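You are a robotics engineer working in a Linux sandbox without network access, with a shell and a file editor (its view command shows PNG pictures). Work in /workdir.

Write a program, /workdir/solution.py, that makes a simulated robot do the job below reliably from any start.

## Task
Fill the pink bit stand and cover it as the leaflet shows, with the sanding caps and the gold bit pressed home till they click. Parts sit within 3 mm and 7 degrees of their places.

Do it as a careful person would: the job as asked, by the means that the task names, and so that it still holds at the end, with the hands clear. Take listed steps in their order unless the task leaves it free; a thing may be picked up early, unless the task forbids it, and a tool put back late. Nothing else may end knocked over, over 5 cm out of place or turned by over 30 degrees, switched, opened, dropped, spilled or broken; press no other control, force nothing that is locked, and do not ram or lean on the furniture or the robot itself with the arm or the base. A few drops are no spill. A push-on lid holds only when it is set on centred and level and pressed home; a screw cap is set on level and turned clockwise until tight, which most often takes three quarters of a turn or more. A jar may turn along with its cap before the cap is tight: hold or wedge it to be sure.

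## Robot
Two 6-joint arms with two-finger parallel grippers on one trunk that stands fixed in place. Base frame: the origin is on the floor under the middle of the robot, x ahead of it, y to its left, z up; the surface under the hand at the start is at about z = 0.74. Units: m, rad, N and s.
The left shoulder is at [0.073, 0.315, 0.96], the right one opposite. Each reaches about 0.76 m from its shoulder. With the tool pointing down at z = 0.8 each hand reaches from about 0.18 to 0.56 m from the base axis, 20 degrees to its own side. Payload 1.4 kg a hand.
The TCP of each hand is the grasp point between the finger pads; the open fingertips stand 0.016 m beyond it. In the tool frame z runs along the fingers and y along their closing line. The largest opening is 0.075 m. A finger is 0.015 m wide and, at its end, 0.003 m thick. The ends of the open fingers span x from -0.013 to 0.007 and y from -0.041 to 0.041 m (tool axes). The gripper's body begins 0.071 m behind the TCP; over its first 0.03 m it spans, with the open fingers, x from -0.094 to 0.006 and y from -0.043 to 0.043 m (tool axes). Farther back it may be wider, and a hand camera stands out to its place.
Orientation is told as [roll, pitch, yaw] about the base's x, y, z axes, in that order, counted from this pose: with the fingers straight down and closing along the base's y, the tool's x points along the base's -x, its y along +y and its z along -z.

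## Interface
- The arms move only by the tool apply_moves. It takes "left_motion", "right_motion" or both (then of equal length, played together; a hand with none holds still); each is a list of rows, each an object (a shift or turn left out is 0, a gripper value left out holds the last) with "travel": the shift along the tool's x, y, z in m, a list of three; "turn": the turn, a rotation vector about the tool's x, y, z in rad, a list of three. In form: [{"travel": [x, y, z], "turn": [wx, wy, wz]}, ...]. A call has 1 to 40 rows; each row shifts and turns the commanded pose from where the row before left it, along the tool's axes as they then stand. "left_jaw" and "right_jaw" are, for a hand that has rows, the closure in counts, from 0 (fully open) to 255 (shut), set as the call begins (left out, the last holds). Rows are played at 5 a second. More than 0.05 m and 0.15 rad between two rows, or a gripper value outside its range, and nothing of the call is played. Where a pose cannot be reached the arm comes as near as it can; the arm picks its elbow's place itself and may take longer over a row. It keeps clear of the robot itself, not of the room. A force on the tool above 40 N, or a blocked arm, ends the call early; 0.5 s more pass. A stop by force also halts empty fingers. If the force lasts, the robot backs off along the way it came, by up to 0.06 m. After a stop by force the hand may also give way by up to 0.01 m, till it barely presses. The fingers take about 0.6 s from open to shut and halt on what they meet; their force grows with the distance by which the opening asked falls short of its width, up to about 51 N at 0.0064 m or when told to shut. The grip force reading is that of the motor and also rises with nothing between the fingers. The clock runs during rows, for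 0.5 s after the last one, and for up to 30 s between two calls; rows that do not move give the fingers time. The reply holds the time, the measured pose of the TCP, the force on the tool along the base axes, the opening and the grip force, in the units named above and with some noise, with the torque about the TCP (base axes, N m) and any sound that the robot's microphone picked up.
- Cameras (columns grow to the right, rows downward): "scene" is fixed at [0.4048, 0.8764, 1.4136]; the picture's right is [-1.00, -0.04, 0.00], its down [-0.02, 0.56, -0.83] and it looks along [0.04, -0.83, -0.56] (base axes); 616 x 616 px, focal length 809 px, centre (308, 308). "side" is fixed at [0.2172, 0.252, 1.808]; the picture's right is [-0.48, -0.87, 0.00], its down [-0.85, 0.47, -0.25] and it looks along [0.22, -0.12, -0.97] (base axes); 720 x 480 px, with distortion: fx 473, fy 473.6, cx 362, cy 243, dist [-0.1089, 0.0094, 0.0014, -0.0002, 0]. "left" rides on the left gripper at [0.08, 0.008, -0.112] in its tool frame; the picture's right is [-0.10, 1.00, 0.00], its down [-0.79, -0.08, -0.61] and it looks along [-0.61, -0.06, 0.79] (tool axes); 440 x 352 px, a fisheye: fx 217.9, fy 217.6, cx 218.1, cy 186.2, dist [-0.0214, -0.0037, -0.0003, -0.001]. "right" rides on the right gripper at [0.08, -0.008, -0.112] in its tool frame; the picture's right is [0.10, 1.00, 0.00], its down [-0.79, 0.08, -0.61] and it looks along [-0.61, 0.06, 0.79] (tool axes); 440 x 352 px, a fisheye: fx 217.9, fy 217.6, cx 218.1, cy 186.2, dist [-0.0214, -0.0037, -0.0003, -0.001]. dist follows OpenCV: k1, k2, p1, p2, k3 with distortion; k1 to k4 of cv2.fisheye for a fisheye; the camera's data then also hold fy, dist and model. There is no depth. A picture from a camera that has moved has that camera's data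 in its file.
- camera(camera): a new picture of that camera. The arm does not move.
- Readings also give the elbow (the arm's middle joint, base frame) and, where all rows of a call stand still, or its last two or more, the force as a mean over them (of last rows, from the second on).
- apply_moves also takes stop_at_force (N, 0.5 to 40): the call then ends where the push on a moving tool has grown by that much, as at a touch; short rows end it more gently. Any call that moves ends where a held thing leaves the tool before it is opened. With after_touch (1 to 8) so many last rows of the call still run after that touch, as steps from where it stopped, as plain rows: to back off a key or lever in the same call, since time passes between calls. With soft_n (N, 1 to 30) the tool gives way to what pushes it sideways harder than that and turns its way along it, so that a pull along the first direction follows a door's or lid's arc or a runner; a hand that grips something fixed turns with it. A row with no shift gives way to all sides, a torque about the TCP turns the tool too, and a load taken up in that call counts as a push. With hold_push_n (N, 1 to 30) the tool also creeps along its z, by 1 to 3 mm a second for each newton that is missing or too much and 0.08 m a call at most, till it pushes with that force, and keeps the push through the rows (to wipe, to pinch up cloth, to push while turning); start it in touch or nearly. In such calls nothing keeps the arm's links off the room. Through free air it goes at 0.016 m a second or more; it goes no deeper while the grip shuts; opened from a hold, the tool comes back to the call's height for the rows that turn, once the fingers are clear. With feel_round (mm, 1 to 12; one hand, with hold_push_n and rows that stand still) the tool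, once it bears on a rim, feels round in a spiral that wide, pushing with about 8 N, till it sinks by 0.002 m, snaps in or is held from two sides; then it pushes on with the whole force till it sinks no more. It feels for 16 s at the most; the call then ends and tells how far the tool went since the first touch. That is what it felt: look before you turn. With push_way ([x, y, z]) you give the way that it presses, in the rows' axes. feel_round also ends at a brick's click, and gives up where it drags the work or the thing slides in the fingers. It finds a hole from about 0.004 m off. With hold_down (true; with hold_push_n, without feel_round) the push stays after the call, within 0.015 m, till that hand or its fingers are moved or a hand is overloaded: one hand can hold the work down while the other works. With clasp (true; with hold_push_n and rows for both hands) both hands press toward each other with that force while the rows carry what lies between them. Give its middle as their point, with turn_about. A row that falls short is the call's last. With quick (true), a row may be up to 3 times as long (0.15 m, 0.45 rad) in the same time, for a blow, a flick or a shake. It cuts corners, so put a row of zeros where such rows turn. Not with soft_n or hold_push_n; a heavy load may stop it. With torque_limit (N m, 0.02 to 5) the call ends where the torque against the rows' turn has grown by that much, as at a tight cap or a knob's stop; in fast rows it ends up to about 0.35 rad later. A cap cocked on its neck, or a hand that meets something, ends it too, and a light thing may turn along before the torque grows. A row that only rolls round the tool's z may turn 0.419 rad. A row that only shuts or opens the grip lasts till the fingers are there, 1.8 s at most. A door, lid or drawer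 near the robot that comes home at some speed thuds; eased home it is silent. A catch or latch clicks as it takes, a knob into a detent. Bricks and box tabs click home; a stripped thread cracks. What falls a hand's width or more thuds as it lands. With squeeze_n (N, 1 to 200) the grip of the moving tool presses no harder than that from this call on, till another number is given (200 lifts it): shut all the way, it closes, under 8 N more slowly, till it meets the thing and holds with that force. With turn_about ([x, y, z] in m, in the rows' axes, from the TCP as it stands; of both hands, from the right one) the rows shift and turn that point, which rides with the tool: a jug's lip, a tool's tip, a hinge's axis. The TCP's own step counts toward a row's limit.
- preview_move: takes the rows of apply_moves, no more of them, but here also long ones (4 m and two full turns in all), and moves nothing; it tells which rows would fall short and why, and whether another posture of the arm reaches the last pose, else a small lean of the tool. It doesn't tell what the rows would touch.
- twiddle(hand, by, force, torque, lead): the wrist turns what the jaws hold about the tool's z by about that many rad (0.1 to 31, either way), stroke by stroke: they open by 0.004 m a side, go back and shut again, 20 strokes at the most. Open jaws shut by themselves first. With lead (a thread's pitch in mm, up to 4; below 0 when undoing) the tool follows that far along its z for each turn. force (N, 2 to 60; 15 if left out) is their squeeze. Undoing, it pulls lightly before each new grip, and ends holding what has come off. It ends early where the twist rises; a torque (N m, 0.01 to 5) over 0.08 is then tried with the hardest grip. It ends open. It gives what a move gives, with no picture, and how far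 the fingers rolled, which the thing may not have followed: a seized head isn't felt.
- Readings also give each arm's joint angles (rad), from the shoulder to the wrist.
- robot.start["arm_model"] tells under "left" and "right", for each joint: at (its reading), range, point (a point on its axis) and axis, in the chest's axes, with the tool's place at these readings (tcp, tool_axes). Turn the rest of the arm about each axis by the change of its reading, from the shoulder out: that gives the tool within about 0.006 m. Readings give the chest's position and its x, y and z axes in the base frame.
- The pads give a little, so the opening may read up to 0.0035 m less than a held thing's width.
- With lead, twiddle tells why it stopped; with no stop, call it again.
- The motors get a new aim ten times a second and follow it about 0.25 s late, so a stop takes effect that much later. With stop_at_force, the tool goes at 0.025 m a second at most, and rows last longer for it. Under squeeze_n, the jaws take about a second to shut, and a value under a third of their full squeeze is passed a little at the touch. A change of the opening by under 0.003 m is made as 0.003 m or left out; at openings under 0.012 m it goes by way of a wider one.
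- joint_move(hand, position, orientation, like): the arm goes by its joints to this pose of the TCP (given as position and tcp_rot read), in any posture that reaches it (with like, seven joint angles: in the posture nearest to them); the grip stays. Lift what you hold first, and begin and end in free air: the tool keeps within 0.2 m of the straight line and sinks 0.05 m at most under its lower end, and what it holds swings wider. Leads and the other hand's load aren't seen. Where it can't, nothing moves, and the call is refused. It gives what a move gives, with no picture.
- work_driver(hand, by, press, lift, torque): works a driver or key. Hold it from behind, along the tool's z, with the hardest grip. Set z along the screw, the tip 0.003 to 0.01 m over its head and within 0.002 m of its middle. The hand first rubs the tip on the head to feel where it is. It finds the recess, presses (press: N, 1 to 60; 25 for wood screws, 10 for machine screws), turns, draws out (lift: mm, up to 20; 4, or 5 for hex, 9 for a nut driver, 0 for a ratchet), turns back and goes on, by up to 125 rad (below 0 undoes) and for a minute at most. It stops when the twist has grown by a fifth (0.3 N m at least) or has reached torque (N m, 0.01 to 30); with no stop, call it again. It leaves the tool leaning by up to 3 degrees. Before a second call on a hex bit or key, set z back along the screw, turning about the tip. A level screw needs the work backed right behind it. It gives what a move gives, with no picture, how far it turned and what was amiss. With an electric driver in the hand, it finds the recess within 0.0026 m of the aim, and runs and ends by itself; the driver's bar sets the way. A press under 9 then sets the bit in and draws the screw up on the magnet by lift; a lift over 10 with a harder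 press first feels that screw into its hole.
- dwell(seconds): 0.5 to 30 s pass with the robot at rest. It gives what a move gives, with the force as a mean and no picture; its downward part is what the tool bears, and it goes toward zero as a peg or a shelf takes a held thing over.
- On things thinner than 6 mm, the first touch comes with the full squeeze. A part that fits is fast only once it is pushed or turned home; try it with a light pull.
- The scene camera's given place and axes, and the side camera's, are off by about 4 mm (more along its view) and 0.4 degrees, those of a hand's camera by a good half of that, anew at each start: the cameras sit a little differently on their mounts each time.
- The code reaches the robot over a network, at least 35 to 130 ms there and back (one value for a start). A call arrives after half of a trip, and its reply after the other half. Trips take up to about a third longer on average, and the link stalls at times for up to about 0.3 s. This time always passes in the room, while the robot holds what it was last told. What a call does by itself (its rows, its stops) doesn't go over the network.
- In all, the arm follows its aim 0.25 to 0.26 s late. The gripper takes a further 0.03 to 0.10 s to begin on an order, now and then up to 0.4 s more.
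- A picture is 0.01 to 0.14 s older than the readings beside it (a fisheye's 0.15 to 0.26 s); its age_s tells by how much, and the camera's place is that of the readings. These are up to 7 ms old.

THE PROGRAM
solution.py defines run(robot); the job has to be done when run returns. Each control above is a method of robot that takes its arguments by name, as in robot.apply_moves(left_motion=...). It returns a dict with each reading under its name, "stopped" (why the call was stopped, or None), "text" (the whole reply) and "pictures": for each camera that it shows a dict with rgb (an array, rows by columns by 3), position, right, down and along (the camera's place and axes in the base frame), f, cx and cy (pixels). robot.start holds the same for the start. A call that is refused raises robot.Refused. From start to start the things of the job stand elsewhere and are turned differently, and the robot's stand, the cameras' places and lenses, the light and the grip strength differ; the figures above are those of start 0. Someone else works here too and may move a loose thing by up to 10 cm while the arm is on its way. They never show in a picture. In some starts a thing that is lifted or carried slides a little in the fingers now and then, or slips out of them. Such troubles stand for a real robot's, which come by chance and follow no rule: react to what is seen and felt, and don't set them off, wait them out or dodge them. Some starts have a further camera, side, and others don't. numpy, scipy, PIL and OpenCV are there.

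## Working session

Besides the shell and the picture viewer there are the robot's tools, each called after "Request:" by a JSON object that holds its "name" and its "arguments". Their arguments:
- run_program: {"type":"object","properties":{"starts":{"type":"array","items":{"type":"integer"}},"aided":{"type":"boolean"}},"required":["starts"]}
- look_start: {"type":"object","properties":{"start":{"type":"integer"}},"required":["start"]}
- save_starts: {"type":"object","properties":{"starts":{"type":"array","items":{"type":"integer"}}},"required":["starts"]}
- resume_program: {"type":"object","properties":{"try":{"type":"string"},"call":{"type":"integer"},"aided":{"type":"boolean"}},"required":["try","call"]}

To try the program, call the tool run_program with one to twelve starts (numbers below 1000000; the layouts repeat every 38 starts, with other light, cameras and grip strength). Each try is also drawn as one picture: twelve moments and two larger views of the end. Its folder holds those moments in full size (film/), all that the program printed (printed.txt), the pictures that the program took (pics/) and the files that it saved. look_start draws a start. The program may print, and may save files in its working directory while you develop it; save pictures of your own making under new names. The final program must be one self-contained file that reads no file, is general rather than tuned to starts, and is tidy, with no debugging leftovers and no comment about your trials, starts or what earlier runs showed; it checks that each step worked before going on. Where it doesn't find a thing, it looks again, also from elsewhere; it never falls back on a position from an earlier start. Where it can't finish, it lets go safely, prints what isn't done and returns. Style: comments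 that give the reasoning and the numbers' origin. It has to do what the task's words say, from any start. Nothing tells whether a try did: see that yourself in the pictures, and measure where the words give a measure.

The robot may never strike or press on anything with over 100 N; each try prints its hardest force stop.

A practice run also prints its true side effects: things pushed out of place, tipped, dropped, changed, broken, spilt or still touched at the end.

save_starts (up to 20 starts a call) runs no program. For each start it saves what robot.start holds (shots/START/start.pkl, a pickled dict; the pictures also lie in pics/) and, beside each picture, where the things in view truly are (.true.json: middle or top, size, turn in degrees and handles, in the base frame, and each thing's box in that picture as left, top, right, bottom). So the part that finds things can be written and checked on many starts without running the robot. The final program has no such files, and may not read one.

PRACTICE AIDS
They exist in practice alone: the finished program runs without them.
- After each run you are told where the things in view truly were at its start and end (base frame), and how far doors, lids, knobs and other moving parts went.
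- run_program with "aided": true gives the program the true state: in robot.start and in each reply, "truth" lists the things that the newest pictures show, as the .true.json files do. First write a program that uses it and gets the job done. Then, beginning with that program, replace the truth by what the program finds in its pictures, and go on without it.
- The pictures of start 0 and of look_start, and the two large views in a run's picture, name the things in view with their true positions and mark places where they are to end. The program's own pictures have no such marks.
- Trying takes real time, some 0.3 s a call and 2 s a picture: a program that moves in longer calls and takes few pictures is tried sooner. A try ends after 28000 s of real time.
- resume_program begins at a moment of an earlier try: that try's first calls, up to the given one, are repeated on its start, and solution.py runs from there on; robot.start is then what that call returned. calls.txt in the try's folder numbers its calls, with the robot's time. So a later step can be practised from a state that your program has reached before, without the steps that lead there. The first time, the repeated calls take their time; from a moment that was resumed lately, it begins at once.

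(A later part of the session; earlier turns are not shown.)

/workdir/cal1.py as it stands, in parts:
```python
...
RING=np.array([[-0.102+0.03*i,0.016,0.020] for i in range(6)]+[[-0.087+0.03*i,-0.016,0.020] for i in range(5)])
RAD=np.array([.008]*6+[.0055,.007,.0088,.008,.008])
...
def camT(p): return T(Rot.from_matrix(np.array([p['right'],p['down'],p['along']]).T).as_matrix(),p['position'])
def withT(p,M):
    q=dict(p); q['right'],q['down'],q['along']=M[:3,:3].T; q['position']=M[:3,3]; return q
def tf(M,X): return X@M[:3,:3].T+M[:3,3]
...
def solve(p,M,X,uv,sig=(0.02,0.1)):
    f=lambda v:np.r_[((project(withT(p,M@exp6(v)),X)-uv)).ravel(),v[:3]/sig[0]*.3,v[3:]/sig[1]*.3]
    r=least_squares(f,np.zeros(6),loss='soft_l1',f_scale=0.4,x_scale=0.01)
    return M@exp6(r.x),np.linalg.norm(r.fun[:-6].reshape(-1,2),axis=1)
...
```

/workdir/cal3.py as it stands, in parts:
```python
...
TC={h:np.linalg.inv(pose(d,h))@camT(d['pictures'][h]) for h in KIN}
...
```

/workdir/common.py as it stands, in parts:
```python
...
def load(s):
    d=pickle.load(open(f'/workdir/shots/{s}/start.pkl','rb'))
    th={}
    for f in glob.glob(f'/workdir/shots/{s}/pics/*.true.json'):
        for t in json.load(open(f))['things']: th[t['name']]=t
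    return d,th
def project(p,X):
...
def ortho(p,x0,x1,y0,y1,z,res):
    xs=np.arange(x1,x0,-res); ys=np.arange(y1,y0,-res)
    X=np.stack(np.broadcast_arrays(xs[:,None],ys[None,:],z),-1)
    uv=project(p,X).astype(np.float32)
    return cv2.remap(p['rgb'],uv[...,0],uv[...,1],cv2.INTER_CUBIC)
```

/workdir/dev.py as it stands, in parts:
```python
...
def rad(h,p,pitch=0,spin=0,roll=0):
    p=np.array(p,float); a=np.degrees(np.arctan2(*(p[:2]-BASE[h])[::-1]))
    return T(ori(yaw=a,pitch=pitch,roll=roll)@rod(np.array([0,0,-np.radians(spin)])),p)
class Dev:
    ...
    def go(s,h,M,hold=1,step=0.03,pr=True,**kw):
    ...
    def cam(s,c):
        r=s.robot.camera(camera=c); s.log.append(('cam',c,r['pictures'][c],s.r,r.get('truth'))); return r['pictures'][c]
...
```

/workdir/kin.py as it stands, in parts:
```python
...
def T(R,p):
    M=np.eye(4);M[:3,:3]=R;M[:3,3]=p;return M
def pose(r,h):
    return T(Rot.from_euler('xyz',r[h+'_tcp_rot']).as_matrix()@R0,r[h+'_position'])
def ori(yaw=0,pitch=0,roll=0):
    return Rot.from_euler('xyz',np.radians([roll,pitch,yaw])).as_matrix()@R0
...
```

```bash
cd /workdir; cat > cal5.py <<'E'
from cal3 import *
for s,h in((0,'right'),(38,'right')):
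    Q=[o for o in O if o['s']==s and o['h']==h and o['good'].sum()>=8]
    for o in Q:
        M0=camT(o['p']); Mt=o['M']@np.linalg.inv(TC[h]); M1=M0@np.linalg.inv(TC[h])
        q=KIN[h].ik(Mt,o['q'])[0]
        print(o['n'],o['good'].sum(),'q',o['q'].round(2),'dp',((Mt-M1)[:3,3]*1e3).round(0),'dq',((q-o['q'])*1e3).round(0),'tau',o['tau'][3:].round(2),o['qd'].astype(int))
E
python3 cal5.py
```

```text
79 9 q [ 0.95  0.76  1.09  0.98  1.51 -0.72] dp [-8. 25.  1.] dq [  61.   84. -146.   62.   64.   13.] tau [ 0.81  0.02 -0.  ] [ 1 -1 -1 -1  1 -1]
81 8 q [ 0.84  0.93  0.85  0.95  1.81 -0.62] dp [-1. 21.  1.] dq [  28.  127. -245.  131.   -2.  -25.] tau [ 0.94 -0.08 -0.  ] [-1  1 -1 -1  1  1]
83 8 q [0.83 0.42 1.8  0.36 1.98 0.34] dp [-8. 17. 12.] dq [ 52.  11. -62.  59.  39. -11.] tau [ 1.1  -0.13 -0.  ] [-1 -1  1 -1  1  1]
87 17 q [0.73 0.76 1.05 0.91 1.63 0.77] dp [-12.   5.   2.] dq [  32. -129.  236. -206.   27.   -5.] tau [ 0.95 -0.02 -0.  ] [ 1  1 -1  1  1  1]
89 10 q [ 0.73  0.63  1.46  0.47  1.78 -0.46] dp [-9.  9.  7.] dq [ 25. -60.  94. -97.  -5. -17.] tau [ 1.13 -0.07 -0.  ] [-1 -1  1 -1  1 -1]
91 16 q [ 1.06  0.76  1.24  0.88  1.91 -0.79] dp [-14.  15.  -1.] dq [ 46. -30.  68. -92.  20.  17.] tau [ 0.74 -0.12  0.  ] [ 1  1 -1  1  1 -1]
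93 8 q [0.61 1.02 0.8  1.16 1.69 0.35] dp [-5. 14. 10.] dq [ 48.   6. -49.  31.  54.   3.] tau [ 0.6  -0.05 -0.  ] [-1  1 -1  1 -1  1]
97 18 q [0.52 1.01 0.85 1.04 1.39 1.07] dp [-11.   3.   5.] dq [  19. -168.  307. -243.   13.   -3.] tau [ 0.7   0.07 -0.  ] [ 1  1 -1  1  1  1]
99 8 q [0.61 0.65 1.45 0.42 1.48 0.57] dp [-1. 15. 14.] dq [  42.   59. -181.  170.   59.  -22.] tau [ 1.19  0.03 -0.  ] [ 1 -1  1 -1  1 -1]
101 8 q [ 0.83  0.67  1.25  0.64  1.42 -0.24] dp [-4. 19.  5.] dq [ 47.  43. -91.  40.  55. -11.] tau [ 1.13  0.05 -0.  ] [ 1  1 -1  1 -1 -1]
109 8 q [0.8  0.83 0.98 1.19 1.67 0.97] dp [-5. 19.  6.] dq [  43.   77. -165.   94.   27.    6.] tau [ 0.55 -0.04 -0.  ] [ 1  1 -1  1  1  1]
117 9 q [ 0.89  0.65  1.22  1.14  1.53 -1.1 ] dp [ 2. 26.  8.] dq [  32.  134. -258.  149.   -3.   -2.] tau [ 0.56  0.02 -0.  ] [ 1 -1 -1 -1  1 -1]
119 11 q [ 0.62  0.41  1.71  0.46  1.55 -0.18] dp [-5.  8.  8.] dq [ 17. -53.  67. -78. -16. -31.] tau [ 1.12  0.01 -0.  ] [-1 -1  1 -1  1  1]
123 8 q [ 0.88  0.4   1.78  0.41  1.48 -1.11] dp [-6. 25. 13.] dq [  68.   63. -153.  121.   73.    1.] tau [ 1.1   0.03 -0.  ] [ 1 -1  1 -1 -1 -1]
79 12 q [ 0.95  0.76  1.09  0.97  1.51 -0.72] dp [-11.  20.  -0.] dq [ 58.  35. -54.   8.  57.   4.] tau [ 0.82  0.02 -0.  ] [ 1 -1 -1 -1  1 -1]
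81 18 q [ 0.84  0.93  0.83  0.95  1.81 -0.62] dp [-15.   9.   3.] dq [  41. -111.  213. -165.   32.   -8.] tau [ 0.95 -0.08 -0.  ] [-1  1 -1 -1  1  1]
87 18 q [0.73 0.76 1.04 0.91 1.64 0.77] dp [-16.   7.   0.] dq [  38. -128.  242. -207.   23.  -10.] tau [ 0.95 -0.02 -0.  ] [ 1  1 -1  1  1  1]
89 10 q [ 0.73  0.64  1.46  0.47  1.79 -0.46] dp [-11.   8.   6.] dq [ 28. -61. 101. -95.  -1. -27.] tau [ 1.13 -0.07 -0.  ] [-1 -1  1 -1  1 -1]
91 15 q [ 1.06  0.76  1.23  0.88  1.91 -0.79] dp [-15.  11.  -3.] dq [  42.  -47.  105. -113.   15.    6.] tau [ 0.74 -0.13  0.  ] [ 1  1 -1  1  1 -1]
93 8 q [0.61 1.02 0.78 1.17 1.7  0.35] dp [-8. 13.  6.] dq [ 45. -13.   1.  -0.  40. -10.] tau [ 0.6  -0.05 -0.  ] [-1  1 -1  1 -1  1]
97 16 q [0.52 1.01 0.84 1.04 1.4  1.07] dp [-13.   4.   3.] dq [  21. -163.  304. -240.    7.  -11.] tau [ 0.71  0.07 -0.  ] [ 1  1 -1  1  1  1]
101 8 q [ 0.83  0.68  1.25  0.64  1.43 -0.23] dp [-9. 21.  2.] dq [  62.   56. -108.   63.   76.  -17.] tau [ 1.14  0.05 -0.  ] [ 1  1 -1  1 -1 -1]
107 10 q [0.61 0.37 1.71 0.45 1.66 0.14] dp [-12.  18.  13.] dq [ 74. -23. -10.  13.  71. -12.] tau [ 1.18 -0.03 -0.  ] [-1 -1  1 -1 -1 -1]
109 9 q [0.81 0.83 0.99 1.19 1.68 0.98] dp [-9. 24.  1.] dq [  65.   98. -183.  102.   57.   23.] tau [ 0.55 -0.04 -0.  ] [ 1  1 -1  1  1  1]
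113 8 q [0.35 0.73 1.34 0.75 1.21 0.56] dp [-9. 12. 16.] dq [ 54. -58.  17.   7.  73.  -8.] tau [ 0.82  0.13 -0.  ] [-1  1 -1  1 -1  1]
117 9 q [ 0.89  0.65  1.21  1.14  1.53 -1.09] dp [-6. 26. 10.] dq [  64.  121. -236.  148.   53.   12.] tau [ 0.56  0.01 -0.  ] [ 1 -1 -1 -1  1 -1]
119 10 q [ 0.62  0.41  1.7   0.46  1.56 -0.18] dp [-10.   6.   7.] dq [ 23. -68.  95. -91. -10. -33.] tau [ 1.12  0.   -0.  ] [-1 -1  1 -1  1  1]
121 8 q [0.72 1.05 0.56 1.24 1.74 0.13] dp [ 2. 28. 14.] dq [ 52. -10.  -0.  10.  48. -14.] tau [ 0.77 -0.06 -0.  ] [ 1  1 -1  1  1  1]
123 10 q [ 0.88  0.4   1.78  0.4   1.49 -1.1 ] dp [-9. 16. 11.] dq [ 54.   1. -39.  31.  50. -21.] tau [ 1.11  0.03 -0.  ] [ 1 -1  1 -1 -1 -1]
```

```bash
cd /workdir; cat > solution.py <<'E'
import sys; sys.path.insert(0,'/workdir')
from dev import *
def run(robot):
    D=Dev(robot)
    h='left'
    D.go('right',rad('right',[0.25,-0.35,0.95],0),pr=False)
    D.go(h,T(ori(pitch=-10),[0.35,0.17,0.87]),left_jaw=255,pr=False)
    D.go(h,T(ori(pitch=-10),[0.35,0.17,0.768]))
    for y in (0.14,0.12,0.10,0.06,0.02):
        D.go(h,T(ori(pitch=-10),[0.35,y,0.768]),step=0.005)
    D.go(h,T(ori(pitch=-10),[0.35,0.05,0.88]))
    D.cam('scene')
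E
```

```text
(no output)
```

Request:
{"name": "run_program", "arguments": {"starts": [0]}}

```text
start 0: the program ran to its end; ended at 20 s after 10 calls; force stops 0; side effects: none; picture: runs/007_start0/film.png
truly, at the start (base frame, m): bit stand middle [0.443, 0.093, 0.765], turned -1.0 degrees; orange polisher middle [0.497, 0.296, 0.767], turned -113.0 degrees; blue polisher middle [0.522, 0.288, 0.769], turned -90.0 degrees; green polisher middle [0.561, 0.182, 0.746], turned 166.0 degrees; yellow polisher middle [0.427, 0.305, 0.747], turned -155.0 degrees; pink polisher middle [0.573, 0.3, 0.746], turned 165.0 degrees; white polisher middle [0.563, 0.233, 0.746], turned -2.0 degrees; small mandrel middle [0.522, 0.224, 0.765], turned -90.0 degrees; medium mandrel middle [0.383, 0.268, 0.746], turned -136.0 degrees; large mandrel middle [0.561, 0.27, 0.75], turned 101.0 degrees; purple brush bit middle [0.522, 0.256, 0.767], turned -90.0 degrees; red felt bit middle [0.458, 0.224, 0.766], turned -90.0 degrees; drill handpiece middle [0.576, -0.154, 0.799], turned -90.0 degrees; clear dust cover middle [0.517, -0.259, 0.783], turned -169.0 degrees; small sanding cap middle [0.422, 0.19, 0.751], turned 180.0 degrees; medium sanding cap middle [0.422, 0.28, 0.755], turned -90.0 degrees
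truly, at the end (base frame, m): bit stand middle [0.445, 0.059, 0.765], turned 14.0 degrees; orange polisher middle [0.497, 0.296, 0.767], turned -113.0 degrees; blue polisher middle [0.522, 0.288, 0.769], turned -90.0 degrees; green polisher middle [0.561, 0.182, 0.746], turned 166.0 degrees; yellow polisher middle [0.427, 0.305, 0.747], turned -155.0 degrees; pink polisher middle [0.573, 0.3, 0.746], turned 165.0 degrees; white polisher middle [0.563, 0.233, 0.746], turned -2.0 degrees; small mandrel middle [0.522, 0.224, 0.765], turned -90.0 degrees; medium mandrel middle [0.383, 0.268, 0.746], turned -136.0 degrees; large mandrel middle [0.561, 0.27, 0.75], turned 101.0 degrees; purple brush bit middle [0.522, 0.256, 0.767], turned -90.0 degrees; red felt bit middle [0.458, 0.224, 0.766], turned -90.0 degrees; drill handpiece middle [0.576, -0.154, 0.799], turned -90.0 degrees; clear dust cover middle [0.517, -0.259, 0.783], turned -169.0 degrees; small sanding cap middle [0.422, 0.19, 0.751], turned 180.0 degrees; medium sanding cap middle [0.422, 0.28, 0.755], turned -90.0 degrees
go left [0.35  0.17  0.768] err [ 0.9 -1.1  0.7] [-0.28  0.09  0.07] None F [-0.4, -0.2, 1.3] op 0.0 38.0 t 8.1
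go left [0.35  0.14  0.768] err [ 1.6 -0.8  1. ] [-0.28 -0.03 -0.16] None F [-2.3, 1.5, 0.6] op 0.0 38.9 t 10.3
go left [0.35  0.12  0.768] err [0.7 2.8 1.1] [ 0.62  0.09 -0.29] None F [-1.6, 3.0, 1.1] op 0.0 38.5 t 12.1
go left [0.35  0.1   0.768] err [-0.8 17.9  1.4] [ 4.52  0.03 -0.75] None F [-1.4, 8.2, 5.5] op 0.0 38.3 t 13.6
go left [0.35  0.06  0.768] err [-6.1 35.7  3.8] [ 9.17  0.81 -0.87] None F [-1.3, 10.3, 8.4] op 0.0 37.9 t 16.2
go left [0.35  0.02  0.768] err [-8.7 41.   5.7] [10.12  1.66 -1.31] None F [-1.8, 11.3, 9.5] op 0.0 38.4 t 18.6
go left [0.35 0.05 0.88] err [ 0.4  0.6 -0.7] [ 0.23 -0.03  0.15] None F [-0.9, 0.8, -2.0] op 0.0 39.1 t 20.1
```

```bash
cd /workdir; cat > mos.py <<'E'
from cal3 import *
import cal3
V=[]
for s in (0,38,76):
    L=pickle.load(open(f'runs/006_start{s}/log.pkl','rb'))
    mx=np.median([e[2]['rgb'].max(-1) for e in L if e[0]=='cam' and e[1]=='left'],0)
    mask=cv2.erode((mx>70).astype(np.uint8),np.ones((7,7)))
    for o in O:
        if o['s']==s and o['h']=='left' and o['good'].sum()>=11:
            V.append((withT(L[o['n']][2],o['M']),mask))
pickle.dump(V,open('views_left.pkl','wb')); print(len(V))
E
python3 mos.py; cat > mos2.py <<'E'
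from cal1 import *
V=pickle.load(open('views_left.pkl','rb'))
TS=T(rod(np.array([0,0,np.radians(-1)-0.006])),[0.4439,0.0929,0.74])
def mosaic(X,maxd=0.24,facing=None):
    st=[]
    for p,mask in V:
        d=np.linalg.norm(X-p['position'],axis=-1)
        uv=project(p,X).astype(np.float32)
        ok=(cv2.remap(mask,uv[...,0],uv[...,1],0)>0)&(d<maxd)
        if facing is not None: ok&=((p['position']-X)@facing)/d>0.25
        if not ok.any(): continue
        im=cv2.remap(p['rgb'],uv[...,0],uv[...,1],cv2.INTER_CUBIC).astype(np.float16); im[~ok]=np.nan; st.append(im)
    return np.nan_to_num(np.nanmean(np.array(st),0,dtype=np.float32)).clip(0,255).astype(np.uint8)
def plane(M,x0,x1,y0,y1,z,res=0.00025):
    return tf(M,np.stack(np.broadcast_arrays(np.arange(x0,x1,res)[None,:],np.arange(y1,y0,-res)[:,None],z),-1))
def ticks(im):
    im=im[:,:,::-1].copy()
    for i in range(0,2000,20):
        n=14 if i%200==0 else 8 if i%40==0 else 4
        cv2.line(im,(i,0),(i,n),(0,255,255));cv2.line(im,(0,i),(n,i),(0,255,255))
    return im
if __name__=='__main__':
    a=[ticks(mosaic(plane(TS,-0.15,0.15,-0.05,0.05,z))) for z in (0.006,0.020,0.05)]
    cv2.imwrite('view/a.png',np.vstack(a))
    a=[ticks(mosaic(plane(np.eye(4),0.39,0.57,0.16,0.32,z))) for z in (0.746,0.760)]
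    cv2.imwrite('view/b.png',np.hstack(a))
E
python3 mos2.py 2>/dev/null
```

```text
74
```

View /workdir/view/a.png

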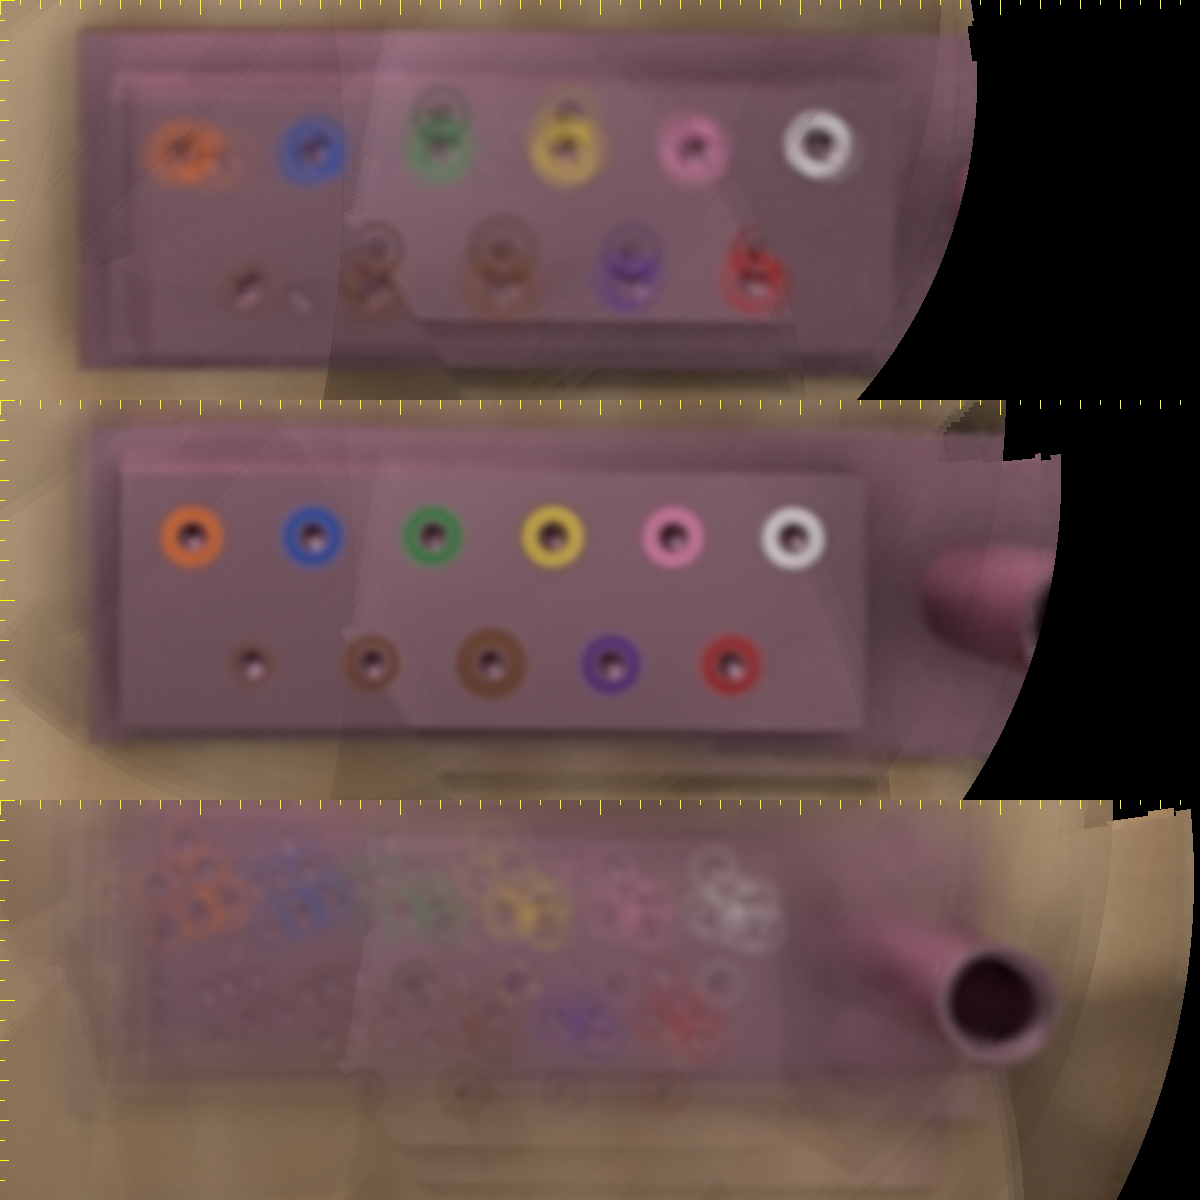

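View /workdir/view/b.png

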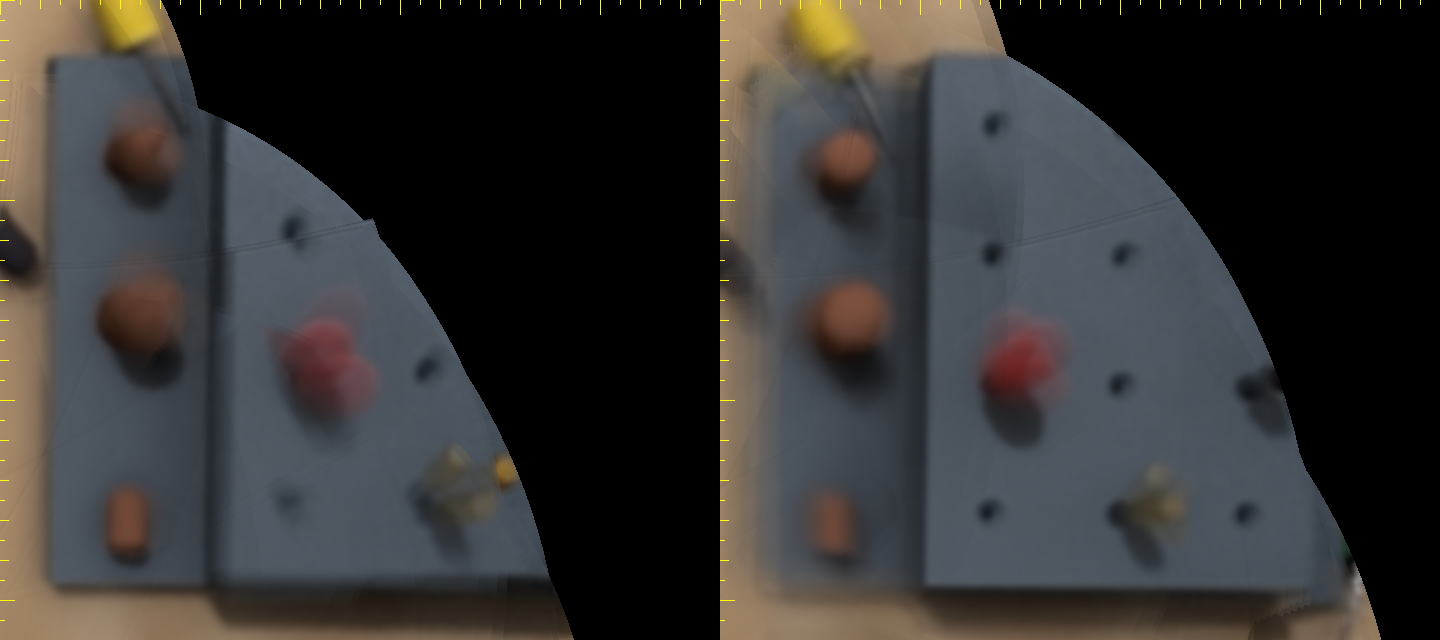

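```bash
mkdir -p /workdir/src; cd /workdir; cat > colors0.py <<'E'
from cal1 import *
# table colour and ring colours in the scene pictures, white balanced on the table
rows=[];tab=[]
for s in range(38):
    d,th=load(s); p=d['pictures']['scene']
    im=ortho(p,0.25,0.62,-0.4,0.45,0.74,0.004).reshape(-1,3).astype(float)
    ok=(im[:,0]>im[:,1]*1.05)&(im[:,1]>im[:,2]*1.08)&(im[:,0]>90)&(im[:,0]<250)
    m=np.median(im[ok],0); tab.append(m)
    q=[]
    for h in('left','right'):
        im=ortho(d['pictures'][h],0.25,0.5,-0.4,0.45,0.74,0.004).reshape(-1,3).astype(float)
        ok=(im[:,0]>im[:,1]*1.03)&(im[:,1]>im[:,2]*1.08)&(im[:,0]>90)&(im[:,0]<250); q.append(np.median(im[ok],0))
    if s%3==0: print(s,m,(m/m[1]).round(2),[(x/x[1]).round(2) for x in q],[x[1] for x in q])
print(np.median(tab,0))
V=pickle.load(open('views_left.pkl','rb'))
from mos2 import *
a=np.linspace(0,2*np.pi,16,endpoint=False)
for k in range(11):
    X=tf(TS,RING[k]+np.c_[np.cos(a),np.sin(a),0*a]*(RAD[k]+0.0038)/2)[None]
    print(k,mosaic(X)[0].mean(0).round())
print('top',mosaic(tf(TS,np.array([[[-0.03,0,0.02],[0,0,0.02]]]))),'tray',mosaic(np.array([[[0.47,0.21,0.76],[0.38,0.21,0.74]]])))
E
python3 colors0.py 2>/dev/null
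```

```text
0 [145. 116.  88.] [1.25 1.   0.76] [array([1.25, 1.  , 0.78]), array([1.22, 1.  , 0.76])] [np.float64(125.0), np.float64(147.0)]
3 [182. 149. 113.] [1.22 1.   0.76] [array([1.24, 1.  , 0.74]), array([1.19, 1.  , 0.77])] [np.float64(147.0), np.float64(155.0)]
6 [161. 126.  91.] [1.28 1.   0.72] [array([1.19, 1.  , 0.78]), array([1.22, 1.  , 0.77])] [np.float64(125.0), np.float64(146.0)]
9 [153. 131. 104.] [1.17 1.   0.79] [array([1.2 , 1.  , 0.78]), array([1.17, 1.  , 0.78])] [np.float64(118.0), np.float64(127.0)]
12 [144. 123.  94.] [1.17 1.   0.76] [array([1.25, 1.  , 0.74]), array([1.23, 1.  , 0.74])] [np.float64(109.0), np.float64(125.0)]
15 [162. 134. 101.] [1.21 1.   0.75] [array([1.25, 1.  , 0.72]), array([1.2 , 1.  , 0.75])] [np.float64(138.0), np.float64(126.0)]
18 [149. 129. 104.] [1.16 1.   0.81] [array([1.18, 1.  , 0.8 ]), array([1.15, 1.  , 0.81])] [np.float64(137.0), np.float64(124.0)]
21 [170. 138. 101.] [1.23 1.   0.73] [array([1.2 , 1.  , 0.75]), array([1.26, 1.  , 0.73])] [np.float64(128.0), np.float64(131.0)]
24 [158. 138. 111.] [1.14 1.   0.8 ] [array([1.15, 1.  , 0.79]), array([1.08, 1.  , 0.83])] [np.float64(144.0), np.float64(141.0)]
27 [158. 129.  97.] [1.22 1.   0.75] [array([1.23, 1.  , 0.77]), array([1.24, 1.  , 0.75])] [np.float64(113.0), np.float64(141.0)]
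30 [182. 137.  97.] [1.33 1.   0.71] [array([1.17, 1.  , 0.77]), array([1.21, 1.  , 0.77])] [np.float64(141.0), np.float64(154.0)]
33 [170. 138. 101.] [1.23 1.   0.73] [array([1.2 , 1.  , 0.79]), array([1.26, 1.  , 0.78])] [np.float64(139.0), np.float64(121.0)]
36 [192. 159. 117.] [1.21 1.   0.74] [array([1.18, 1.  , 0.77]), array([1.22, 1.  , 0.75])] [np.float64(130.0), np.float64(134.0)]
[161.5 136.5 103. ]
0 [180.  96.  58.]
1 [ 61.  74. 139.]
2 [ 70. 112.  73.]
3 [180. 153.  73.]
4 [183. 113. 141.]
5 [189. 178. 181.]
6 [104.  72.  72.]
7 [102.  67.  59.]
8 [100.  65.  52.]
9 [ 86.  53. 107.]
10 [137.  50.  54.]
top [[[118  88  98]
  [119  88  98]]] tray [[[ 61  68  75]
  [180 153 123]]]
```

```bash
cd /workdir; cat > src/a_base.py <<'E'
import cv2
import numpy as np

MM = 0.001
DEG = np.pi / 180
TABLE = 0.74                       # height of the table top; the world frame is tied to it
EX, EY, UP = np.eye(3)
HANDS = ("left", "right")
OTHER = {"left": "right", "right": "left"}
DOWN_POSE = np.diag([-1.0, 1.0, -1.0])   # tool axes when roll, pitch and yaw read zero


# ---------------------------------------------------------------- geometry

def unit(v):
    v = np.asarray(v, float)
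    return v / np.maximum(np.linalg.norm(v, axis=-1, keepdims=True), 1e-12)


def norm(v):
    return np.linalg.norm(v, axis=-1)


def cross(a, b):
    """np.cross without its overhead, which dominates on arrays as small as these."""
    a, b = np.asarray(a, float), np.asarray(b, float)
    return a[..., [1, 2, 0]] * b[..., [2, 0, 1]] - a[..., [2, 0, 1]] * b[..., [1, 2, 0]]


def rot(v):
    return cv2.Rodrigues(np.array(v, float))[0]


def rotvec(R):
    v = 0.5 * np.array([R[2, 1] - R[1, 2], R[0, 2] - R[2, 0], R[1, 0] - R[0, 1]])
    s, c = np.sqrt(v @ v), 0.5 * (R[0, 0] + R[1, 1] + R[2, 2] - 1)
    if c < -0.99:
        return cv2.Rodrigues(np.ascontiguousarray(R))[0].ravel()
    return v * (np.arctan2(s, c) / s) if s > 1e-12 else v


def angle(a, b):
    return np.arctan2(norm(cross(a, b)), np.sum(np.multiply(a, b), -1))


def turn_onto(a, b):
    """The least rotation that takes direction a to direction b."""
    return rot(unit(cross(a, b)) * angle(a, b))


def across(axis):
    """Two unit vectors square to an axis and to each other."""
    u = unit(cross(axis, EX if abs(axis[0]) < 0.8 else EY))
    return u, cross(axis, u)


def frame(R=None, p=(0, 0, 0)):
    M = np.eye(4)
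    if R is not None:
        M[:3, :3] = R
    M[:3, 3] = p
    return M


def flat_frame(x, y, yaw):
    """Frame of a thing that stands on the table."""
    return frame(rot(UP * yaw), (x, y, TABLE))


def inverse(M):
    return frame(M[:3, :3].T, -M[:3, :3].T @ M[:3, 3])


def carry(M, points):
    return np.asarray(points, float) @ M[:3, :3].T + M[:3, 3]


def shifted(M, d):
    return frame(M[:3, :3], M[:3, 3] + d)


def nudge(v):
    """Small motion from six numbers: shift, then rotation vector."""
    return frame(rot(v[3:]), v[:3])


def blend(A, B, t):
    turn = rotvec(A[:3, :3].T @ B[:3, :3])
    return frame(A[:3, :3] @ rot(turn * t), A[:3, 3] + (B[:3, 3] - A[:3, 3]) * t)


def gap(A, B):
    """Distance and angle between two poses."""
    return norm(A[:3, 3] - B[:3, 3]), norm(rotvec(A[:3, :3].T @ B[:3, :3]))


def circle(n):
    a = (np.arange(n) + 0.5) * 2 * np.pi / n
    return np.stack([np.cos(a), np.sin(a), 0 * a], 1)


def grid(xs, ys, z):
    return np.stack(np.broadcast_arrays(np.asarray(xs)[:, None], np.asarray(ys)[None, :], z), -1)


class Box:
    """A box given by two corners in a frame of its own."""

    def __init__(self, low, high, M=None):
        self.low, self.high = np.array(low, float), np.array(high, float)
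        self.M = np.eye(4) if M is None else M

    def at(self, M):
        return Box(self.low, self.high, M @ self.M)

    def local(self, points):
        return (points - self.M[:3, 3]) @ self.M[:3, :3]

    def corners(self):
        pick = np.array([[i, j, k] for i in (0, 1) for j in (0, 1) for k in (0, 1)])
        return carry(self.M, np.where(pick, self.high, self.low))

    def distance(self, points):
        """Signed distance, negative inside."""
        p = self.local(points)
        d = np.maximum(self.low - p, p - self.high)
        return norm(np.maximum(d, 0)) + np.minimum(d.max(-1), 0)

    def entry(self, eye, points):
        """Where the sight lines to the points enter the box (1 = at the point), inf if never."""
        o = self.local(eye)
        d = self.local(points) - o
        d = np.where(np.abs(d) < 1e-9, 1e-9, d)
        a, b = (self.low - o) / d, (self.high - o) / d
        near, far = np.minimum(a, b).max(-1), np.maximum(a, b).min(-1)
        return np.where((near < far) & (far > 0), near, np.inf)


# ---------------------------------------------------------------- pictures

WOOD = np.array([165.0, 135.0, 102.0])   # every picture is balanced to show the table like this


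class View:
    """One picture with its lens, its corrected pose and the pixels that show the room."""

    def __init__(self, camera, picture):
        self.camera = camera
        self.raw = picture["rgb"]
        self.rgb = self.raw.astype(np.float32)
        self.focal = np.array([picture["f"], picture.get("fy", picture["f"])], float)
        self.centre = np.array([picture["cx"], picture["cy"]], float)
        self.model, self.dist = picture.get("model"), picture.get("dist")
        axes = np.array([picture["right"], picture["down"], picture["along"]], float).T
        u, _, vt = np.linalg.svd(axes)
        self.told = frame(u @ vt, picture["position"])
        self.pose = self.told
        self.free = np.ones(self.raw.shape[:2], np.uint8)
        self.hand = None                   # pose of the hand that carries the camera

    @property
    def eye(self):
        return self.pose[:3, 3]

    def lens(self, c):
        """Pixels of points given in the camera's frame."""
        if self.model == "fisheye":
            r = np.maximum(np.hypot(c[..., 0], c[..., 1]), 1e-9)
            t = np.minimum(np.arctan2(r, c[..., 2]), 1.6)
            t2, k = t * t, self.dist
            xy = c[..., :2] * (t * (1 + t2 * (k[0] + t2 * (k[1] + t2 * (k[2] + t2 * k[3])))) / r)[..., None]
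        else:
            xy = c[..., :2] / np.maximum(c[..., 2:], 1e-3)
        return xy * self.focal + self.centre

    def project(self, points):
        return self.lens((points - self.eye) @ self.pose[:3, :3])

    def rays(self, uv):
        """Unit sight lines of pixels, in the world's axes."""
        xy = (np.asarray(uv, float) - self.centre) / self.focal
        if self.model != "fisheye":
            c = unit(np.concatenate([xy, np.ones_like(xy[..., :1])], -1))
        else:
            bent = np.maximum(norm(xy), 1e-9)
            t, k = bent, self.dist
            for _ in range(5):
                t2 = np.minimum(t * t, 2.5)
                t = bent / (1 + t2 * (k[0] + t2 * (k[1] + t2 * (k[2] + t2 * k[3]))))
            c = np.concatenate([xy * (np.sin(t) / bent)[..., None], np.cos(t)[..., None]], -1)
        return c @ self.pose[:3, :3].T

    def scale(self, points):
        """Pixels per metre at these points."""
        return self.focal[0] / norm(points - self.eye)

    def read(self, uv, image=None, how=cv2.INTER_LINEAR):
        """Values of the picture (or of an image of its size) at pixel positions of any shape."""
        image = self.rgb if image is None else image
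        flat = np.asarray(uv, np.float32).reshape(-1, 2)
        n, width = len(flat), min(max(len(flat), 1), 4096)      # remap takes no longer rows
        padded = np.zeros((max(-(-n // width), 1) * width, 2), np.float32)
        padded[:n] = flat
        out = cv2.remap(image, padded.reshape(-1, width, 2), None, how)
        return out.reshape((-1,) + image.shape[2:])[:n].reshape(np.shape(uv)[:-1] + image.shape[2:])

    def shows(self, uv):
        return self.read(uv, self.free, cv2.INTER_NEAREST) > 0

    def hide(self, points, margin):
        """Mark the convex hull of these points, widened by some pixels, as not showing the room."""
        c = (points - self.eye) @ self.pose[:3, :3]
        uv = self.lens(c[c[:, 2] > 0.1 * norm(c)])
        if len(uv) >= 3:
            hull = cv2.convexHull(np.round(np.clip(uv, -3000, 3000)).astype(np.int32))
            cv2.fillConvexPoly(self.free, hull, 0)
            cv2.polylines(self.free, [hull], True, 0, 2 * margin + 1)

    def balance(self, last_gain):
        """Take out colour cast and exposure, with the bare wood as the reference."""
        uv = self.project(grid(np.arange(0.24, 0.66, 0.006), np.arange(-0.5, 0.55, 0.006), TABLE))
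        c = self.read(uv[self.shows(uv)])
        wood = c[(c[:, 0] > 1.02 * c[:, 1]) & (c[:, 0] < 1.45 * c[:, 1]) & (c[:, 1] > 1.1 * c[:, 2])
                 & (c[:, 0] > 60) & (c[:, 0] < 250)]
        gain = WOOD / np.median(wood, 0) if len(wood) > 200 else last_gain
        self.rgb = self.raw.astype(np.float32) * gain.astype(np.float32)
        return gain
E
cat > src/c_marks.py <<'E'
from a_base import *


# ---------------------------------------------------------------- the two landmarks
# Sizes are measured from pictures, in frames on the table under the middle of each block.

STAND_TOP = 20 * MM
STAND_BOXES = [Box((-0.103, -0.042, 0), (0.152, 0.042, 0.006)),
               Box((-0.093, -0.032, 0), (0.093, 0.032, STAND_TOP))]
CUP = np.array([0.125, 0, 0.050])            # middle of the cup's rim
CUP_BOX = Box((0.110, -0.015, 0), (0.140, 0.015, 0.050))
STAND_COLOUR = np.array([120.0, 88.0, 96.0])
# The leaflet's plan: for each bit its hole (mm), and the radius and colour of the ring round it.
RINGS = {"orange": (-75, 16, 8, (180, 96, 58)), "blue": (-45, 16, 7.8, (61, 74, 139)),
         "green": (-15, 16, 7.8, (70, 112, 73)), "yellow": (15, 16, 8, (180, 153, 73)),
         "pink": (45, 16, 8, (183, 113, 141)), "white": (75, 16, 8, (189, 178, 181)),
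         "small mandrel": (-60, -16, 5.5, (102, 67, 57)), "medium mandrel": (-30, -16, 7, (102, 67, 57)),
         "large mandrel": (0, -16, 8.7, (102, 67, 57)), "purple": (30, -16, 7.8, (86, 53, 107)),
         "red": (60, -16, 7.8, (137, 50, 54))}
HOLES = {name: np.array([x * MM, y * MM, STAND_TOP]) for name, (x, y, _, _) in RINGS.items()}

TRAY_TOP = 20 * MM
LEDGE = 6 * MM
TRAY_BOXES = [Box((-0.086, -0.066, 0), (0.060, 0.066, LEDGE)),
              Box((-0.048, -0.066, 0), (0.048, 0.066, TRAY_TOP))]
TRAY_COLOUR = np.array([68.0, 77.0, 84.0])


def tint(colour, against):
    """Weights that see a colour but give zero for another one in any light or shade."""
    b = unit(against)
    return unit(colour - (colour @ b) * b)


class Edges:
    """Points on the edges of a thing: place, tangent, outward direction, and the colour weights
    under which the picture gets darker on the way out."""

    def __init__(self, point, tangent, outward, weight):
        self.point = np.reshape(point, (-1, 3))
        self.tangent, self.outward, self.weight = (
            np.broadcast_to(a, self.point.shape) for a in (tangent, outward, weight))

    def fields(self):
        return self.point, self.tangent, self.outward, self.weight

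    def only(self, keep):
        return Edges(*(a[keep] for a in self.fields()))

    def at(self, M):
        R = M[:3, :3]
        return Edges(carry(M, self.point), self.tangent @ R.T, self.outward @ R.T, self.weight)

    @staticmethod
    def join(many):
        return Edges(*(np.concatenate(a) for a in zip(*(e.fields() for e in many))))

    def in_picture(self, view):
        """Pixel positions and outward unit normals."""
        uv = view.project(self.point)
        t = unit(view.project(self.point + MM * self.tangent) - uv)
        n = np.stack([t[:, 1], -t[:, 0]], 1)
        out = view.project(self.point + MM * self.outward) - uv
        return uv, n * np.where(np.sum(n * out, 1) < 0, -1, 1)[:, None]


def ring_edges(centre, radius, weight, n=14):
    c = circle(n)
    return Edges(centre + radius * c, cross(UP, c), c, weight)


def outline(boxes, eye, weight, feet=True, step=5 * MM):
    """Edges along which boxes (in their common frame, as is the eye) stand out against the table."""
    found = []
    for box in boxes:
        for a, b in ((0, 1), (1, 0)):
            for side, bound in ((-1, box.low), (1, box.high)):
                facing = (eye[a] - bound[a]) * side > 0
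                if facing and not feet:
                    continue
                p = np.zeros((int((box.high[b] - box.low[b]) / step), 3))
                p[:, a], p[:, 2] = bound[a], box.low[2] if facing else box.high[2]
                p[:, b] = np.linspace(box.low[b] + 3 * MM, box.high[b] - 3 * MM, len(p))
                found.append(Edges(p, np.eye(3)[b], side * np.eye(3)[a], weight))
    edges = Edges.join(found)
    beside = edges.point + 1.5 * MM * edges.outward
    return edges.only(np.all([box.entry(eye, beside) == np.inf for box in boxes], 0))


def stand_edges(eye):
    rings = Edges.join([ring_edges(HOLES[name], r * MM, tint(np.array(c, float), STAND_COLOUR))
                        for name, (_, _, r, c) in RINGS.items()])
    # The polished sides mirror the table, so only top edges serve.
    rim = outline(STAND_BOXES, eye, -tint(WOOD, STAND_COLOUR), feet=False, step=8 * MM)
    edges = Edges.join([rings, rim])
    return edges.only(CUP_BOX.entry(eye, edges.point) == np.inf)


def tray_edges(eye):
    return outline(TRAY_BOXES, eye, -tint(WOOD, TRAY_COLOUR))


def edge_strengths(view, uv, normal, weight, offsets):
    """Fall of the weighted colour, per pixel, at offsets along the normals."""
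    along = np.stack([-normal[:, 1], normal[:, 0]], 1)
    step = offsets[1] - offsets[0]
    pad = int(np.ceil(2.4 / step))
    u = offsets[0] + step * np.arange(-pad, len(offsets) + pad)
    line = uv[:, None] + u[None, :, None] * normal[:, None]
    colours = sum(view.read(line + k * along[:, None]) for k in (-0.8, 0, 0.8)) / 3
    profile = np.einsum("nuc,nc->nu", colours, weight)
    x = step * np.arange(-pad, pad + 1)
    kernel = -x * np.exp(-x * x / (2 * 0.8 ** 2))
    kernel /= np.sum(-x * kernel)
    return np.lib.stride_tricks.sliding_window_view(profile, len(x), 1) @ kernel


def strongest(strength, offsets):
    """Place and height of each row's peak, and whether it lies inside the row."""
    i = strength.argmax(1)
    inside = (i > 0) & (i < len(offsets) - 1)
    i = np.clip(i, 1, len(offsets) - 2)
    a, b, c = (strength[np.arange(len(i)), i + k] for k in (-1, 0, 1))
    fine = np.clip(0.5 * (a - c) / np.minimum(a - 2 * b + c, -1e-6), -1, 1)
    return offsets[i] + fine * (offsets[1] - offsets[0]), b, inside


def find_edges(view, edges, reach):
    """Where the edges really show, within reach pixels: (which, pixel, normal, trust)."""
    uv, normal = edges.in_picture(view)
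    offsets = np.arange(-reach, reach + 0.1, 0.5)
    place, height, inside = strongest(edge_strengths(view, uv, normal, edges.weight, offsets), offsets)
    uv = uv + place[:, None] * normal
    ok = inside & (height > 1.5) & view.shows(uv + 2 * normal) & view.shows(uv - 2 * normal)
    return ok, uv[ok], normal[ok], np.minimum(height[ok] / 6, 1)


def edge_votes(view, edges, reach):
    """Mean edge strength (capped, 0 to 1) for every shift of the outline up to reach pixels."""
    if not hasattr(view, "slopes"):
        soft = cv2.GaussianBlur(view.rgb, (0, 0), 1.0)
        free = view.free[..., None].astype(np.float32) / 8
        view.slopes = np.concatenate([cv2.Sobel(soft, -1, 1, 0) * free, cv2.Sobel(soft, -1, 0, 1) * free], 2)
    pad = 2 * reach
    slopes = cv2.copyMakeBorder(view.slopes, pad, pad, pad, pad, cv2.BORDER_CONSTANT)
    uv, normal = edges.in_picture(view)
    weight = -(normal[:, :, None] * edges.weight[:, None, :]).reshape(-1, 6).astype(np.float32)
    votes = np.zeros((pad + 1, pad + 1), np.float32)
    for (u, v), w in zip(np.round(uv).astype(int) + reach, weight):
        patch = slopes[max(v, 0):v + pad + 1, max(u, 0):u + pad + 1]
        if patch.shape[:2] == votes.shape:
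            votes += np.clip(patch @ w, -2, 4)
    return votes / 4


def coarse_align(view, edges, reach, rolls):
    """Turn the view's pose until the edges lie roughly where they show. Returns the votes won."""
    start, best = view.pose, (-np.inf, None)
    for roll in rolls:
        view.pose = start @ frame(rot(UP * roll))
        votes = edge_votes(view, edges, reach)
        v, u = np.unravel_index(votes.argmax(), votes.shape)
        if votes[v, u] > best[0]:
            best = votes[v, u], view.pose, np.array([u, v]) - reach
    view.pose = best[1]
    uv = view.project(edges.point)
    seen = view.shows(uv + best[2])
    if seen.sum() >= 10:
        a, b = view.rays(uv[seen] + best[2]), view.rays(uv[seen])
        u, _, vt = np.linalg.svd(b.T @ a)
        R = u @ np.diag([1, 1, np.linalg.det(u @ vt)]) @ vt
        view.pose = frame(R @ view.pose[:3, :3], view.eye)
    return best[0]


def pixel_slopes(view, points, normal):
    """Change of the pixel along each normal when each point moves along the world's axes."""
    uv = view.project(points)
    return np.stack([np.sum((view.project(points + 1e-4 * e) - uv) * normal, 1) / 1e-4 for e in np.eye(3)], 1)
E
cat > cal6.py <<'E'
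import sys; sys.path.insert(0,'src')
from c_marks import *
import pickle
np.set_printoptions(precision=3,suppress=True,linewidth=170)
SM=flat_frame(0.443-0.0245*np.cos(-0.017),0.093+0.0245*0.017,-1*DEG); TM=flat_frame(0.490,0.240,0)
def edges(v,SM=SM,TM=TM):
    a=stand_edges(carry(inverse(SM),v.eye)); b=tray_edges(carry(inverse(TM),v.eye))
    return a,b,Edges.join([a.at(SM),b.at(TM)])
def fit(v,SM=SM,TM=TM,prior=None):
    P0=v.pose if prior is None else prior
    for reach in (8,5,3,2):
        a,b,E=edges(v,SM,TM); ok,uv,n,w=find_edges(v,E,reach); X=E.point[ok]
        for it in range(4):
            r=np.sum((uv-v.project(X))*n,1); g=pixel_slopes(v,X,n); Jm=-np.c_[g,cross(X-v.eye,g)]
            W=w/(1+(r/(reach/4))**2)/0.5**2
            d=np.r_[v.eye-P0[:3,3],rotvec(v.pose[:3,:3]@P0[:3,:3].T)]; Pi=np.diag(1/np.array([.01]*3+[.05]*3)**2)
            s=np.linalg.solve(Jm.T@(Jm*W[:,None])+Pi,Jm.T@(W*r)-Pi@d)
            v.pose=frame(rot(s[3:])@v.pose[:3,:3],v.eye+s[:3])
    r=np.sum((uv-v.project(X))*n,1)
    isS=(np.arange(len(ok))<len(a.point))[ok]
    return dict(loc=np.vstack([a.point,b.point])[ok],out=np.vstack([a.outward,b.outward])[ok],isS=isS,uv=uv,n=n,w=w,r=r,nvis=v.shows(v.project(E.point)).sum())
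def process(path,SM=SM,TM=TM,cut=18):
    L=pickle.load(open(path,'rb')); out=[]; masks={}; qp={}
    for h in HANDS:
        mx=np.median([e[2]['rgb'].max(-1) for e in L if e[0]=='cam' and e[1]==h],0)
        masks[h]=cv2.erode((mx>60).astype(np.uint8),np.ones((7,7)),borderValue=0)
    for n,e in enumerate(L[:len(L)-cut]):
        if e[0]=='move': qp[e[1]]=qp.get(e[1],[])+[e[3]]
        if e[0]=='cam' and e[1]!='scene':
            v=View(e[1],e[2]); v.free=masks[e[1]]; v.balance(np.ones(3))
            votes=coarse_align(v,edges(v,SM,TM)[2],32,np.arange(-5,5.1,1.25)*DEG)
            m=fit(v,SM,TM,prior=v.told); good=(np.abs(m['r'])<0.7).sum()
            del v.slopes; v.rgb=None
            out.append(dict(m,v=v,h=e[1],r0={k:x for k,x in e[3].items() if k not in('pictures','truth')},qc=qp[e[1]][-2:],i=n,good=good,votes=votes))
    return out
if __name__=='__main__':
    O=[]
    for s in (0,38,76):
        out=process(f'runs/006_start{s}/log.pkl')
        print(s,[(o['h'][0],int(o['good']),int(o['nvis']),round(float(np.median(np.abs(o['r']))),2)) for o in out[::2]])
        O+=[dict(o,s=s) for o in out]
    pickle.dump(O,open('cal_e.pkl','wb'))
E
time python3 cal6.py
```

```text
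0 [('l', 207, 310, 0.24), ('l', 253, 328, 0.33), ('l', 265, 314, 0.26), ('l', 259, 311, 0.25), ('l', 226, 274, 0.31), ('l', 170, 205, 0.21), ('l', 191, 240, 0.31), ('l', 246, 293, 0.24), ('l', 225, 272, 0.24), ('l', 225, 324, 0.35), ('l', 155, 240, 0.47), ('l', 199, 248, 0.22), ('l', 64, 67, 0.16), ('l', 91, 149, 0.27), ('l', 183, 255, 0.27), ('l', 79, 166, 0.56), ('l', 195, 257, 0.29), ('l', 261, 301, 0.2), ('r', 193, 226, 0.29), ('r', 225, 327, 0.46), ('r', 240, 331, 0.37), ('r', 244, 304, 0.24), ('r', 228, 350, 0.35), ('r', 190, 252, 0.42), ('r', 206, 358, 0.59), ('r', 93, 183, 0.35), ('r', 275, 328, 0.29), ('r', 217, 307, 0.34), ('r', 248, 325, 0.35), ('r', 223, 371, 0.5)]
38 [('l', 208, 311, 0.3), ('l', 249, 329, 0.38), ('l', 264, 314, 0.27), ('l', 235, 286, 0.22), ('l', 221, 273, 0.34), ('l', 163, 194, 0.2), ('l', 187, 242, 0.28), ('l', 236, 293, 0.22), ('l', 219, 270, 0.26), ('l', 214, 324, 0.37), ('l', 160, 237, 0.43), ('l', 199, 243, 0.23), ('l', 69, 71, 0.19), ('l', 95, 149, 0.3), ('l', 171, 248, 0.27), ('l', 87, 165, 0.46), ('l', 196, 261, 0.27), ('l', 258, 302, 0.24), ('r', 190, 247, 0.33), ('r', 235, 328, 0.42), ('r', 228, 331, 0.34), ('r', 248, 304, 0.24), ('r', 254, 350, 0.37), ('r', 184, 259, 0.41), ('r', 223, 360, 0.49), ('r', 94, 167, 0.45), ('r', 285, 332, 0.26), ('r', 225, 309, 0.36), ('r', 252, 326, 0.34), ('r', 220, 350, 0.48)]
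76 [('l', 213, 310, 0.3), ('l', 247, 327, 0.32), ('l', 269, 314, 0.24), ('l', 270, 311, 0.23), ('l', 229, 272, 0.31), ('l', 161, 195, 0.23), ('l', 191, 240, 0.28), ('l', 247, 293, 0.2), ('l', 223, 270, 0.28), ('l', 222, 324, 0.35), ('l', 144, 236, 0.48), ('l', 198, 242, 0.21), ('l', 63, 67, 0.21), ('l', 94, 147, 0.23), ('l', 180, 247, 0.29), ('l', 80, 166, 0.53), ('l', 197, 257, 0.29), ('l', 262, 301, 0.21), ('r', 167, 238, 0.32), ('r', 234, 327, 0.42), ('r', 250, 331, 0.4), ('r', 251, 302, 0.22), ('r', 234, 350, 0.36), ('r', 192, 261, 0.43), ('r', 226, 361, 0.44), ('r', 105, 158, 0.3), ('r', 276, 329, 0.3), ('r', 213, 308, 0.4), ('r', 243, 326, 0.32), ('r', 234, 350, 0.41)]
real	0m15.596s
user	0m15.122s
sys	0m0.343s
```

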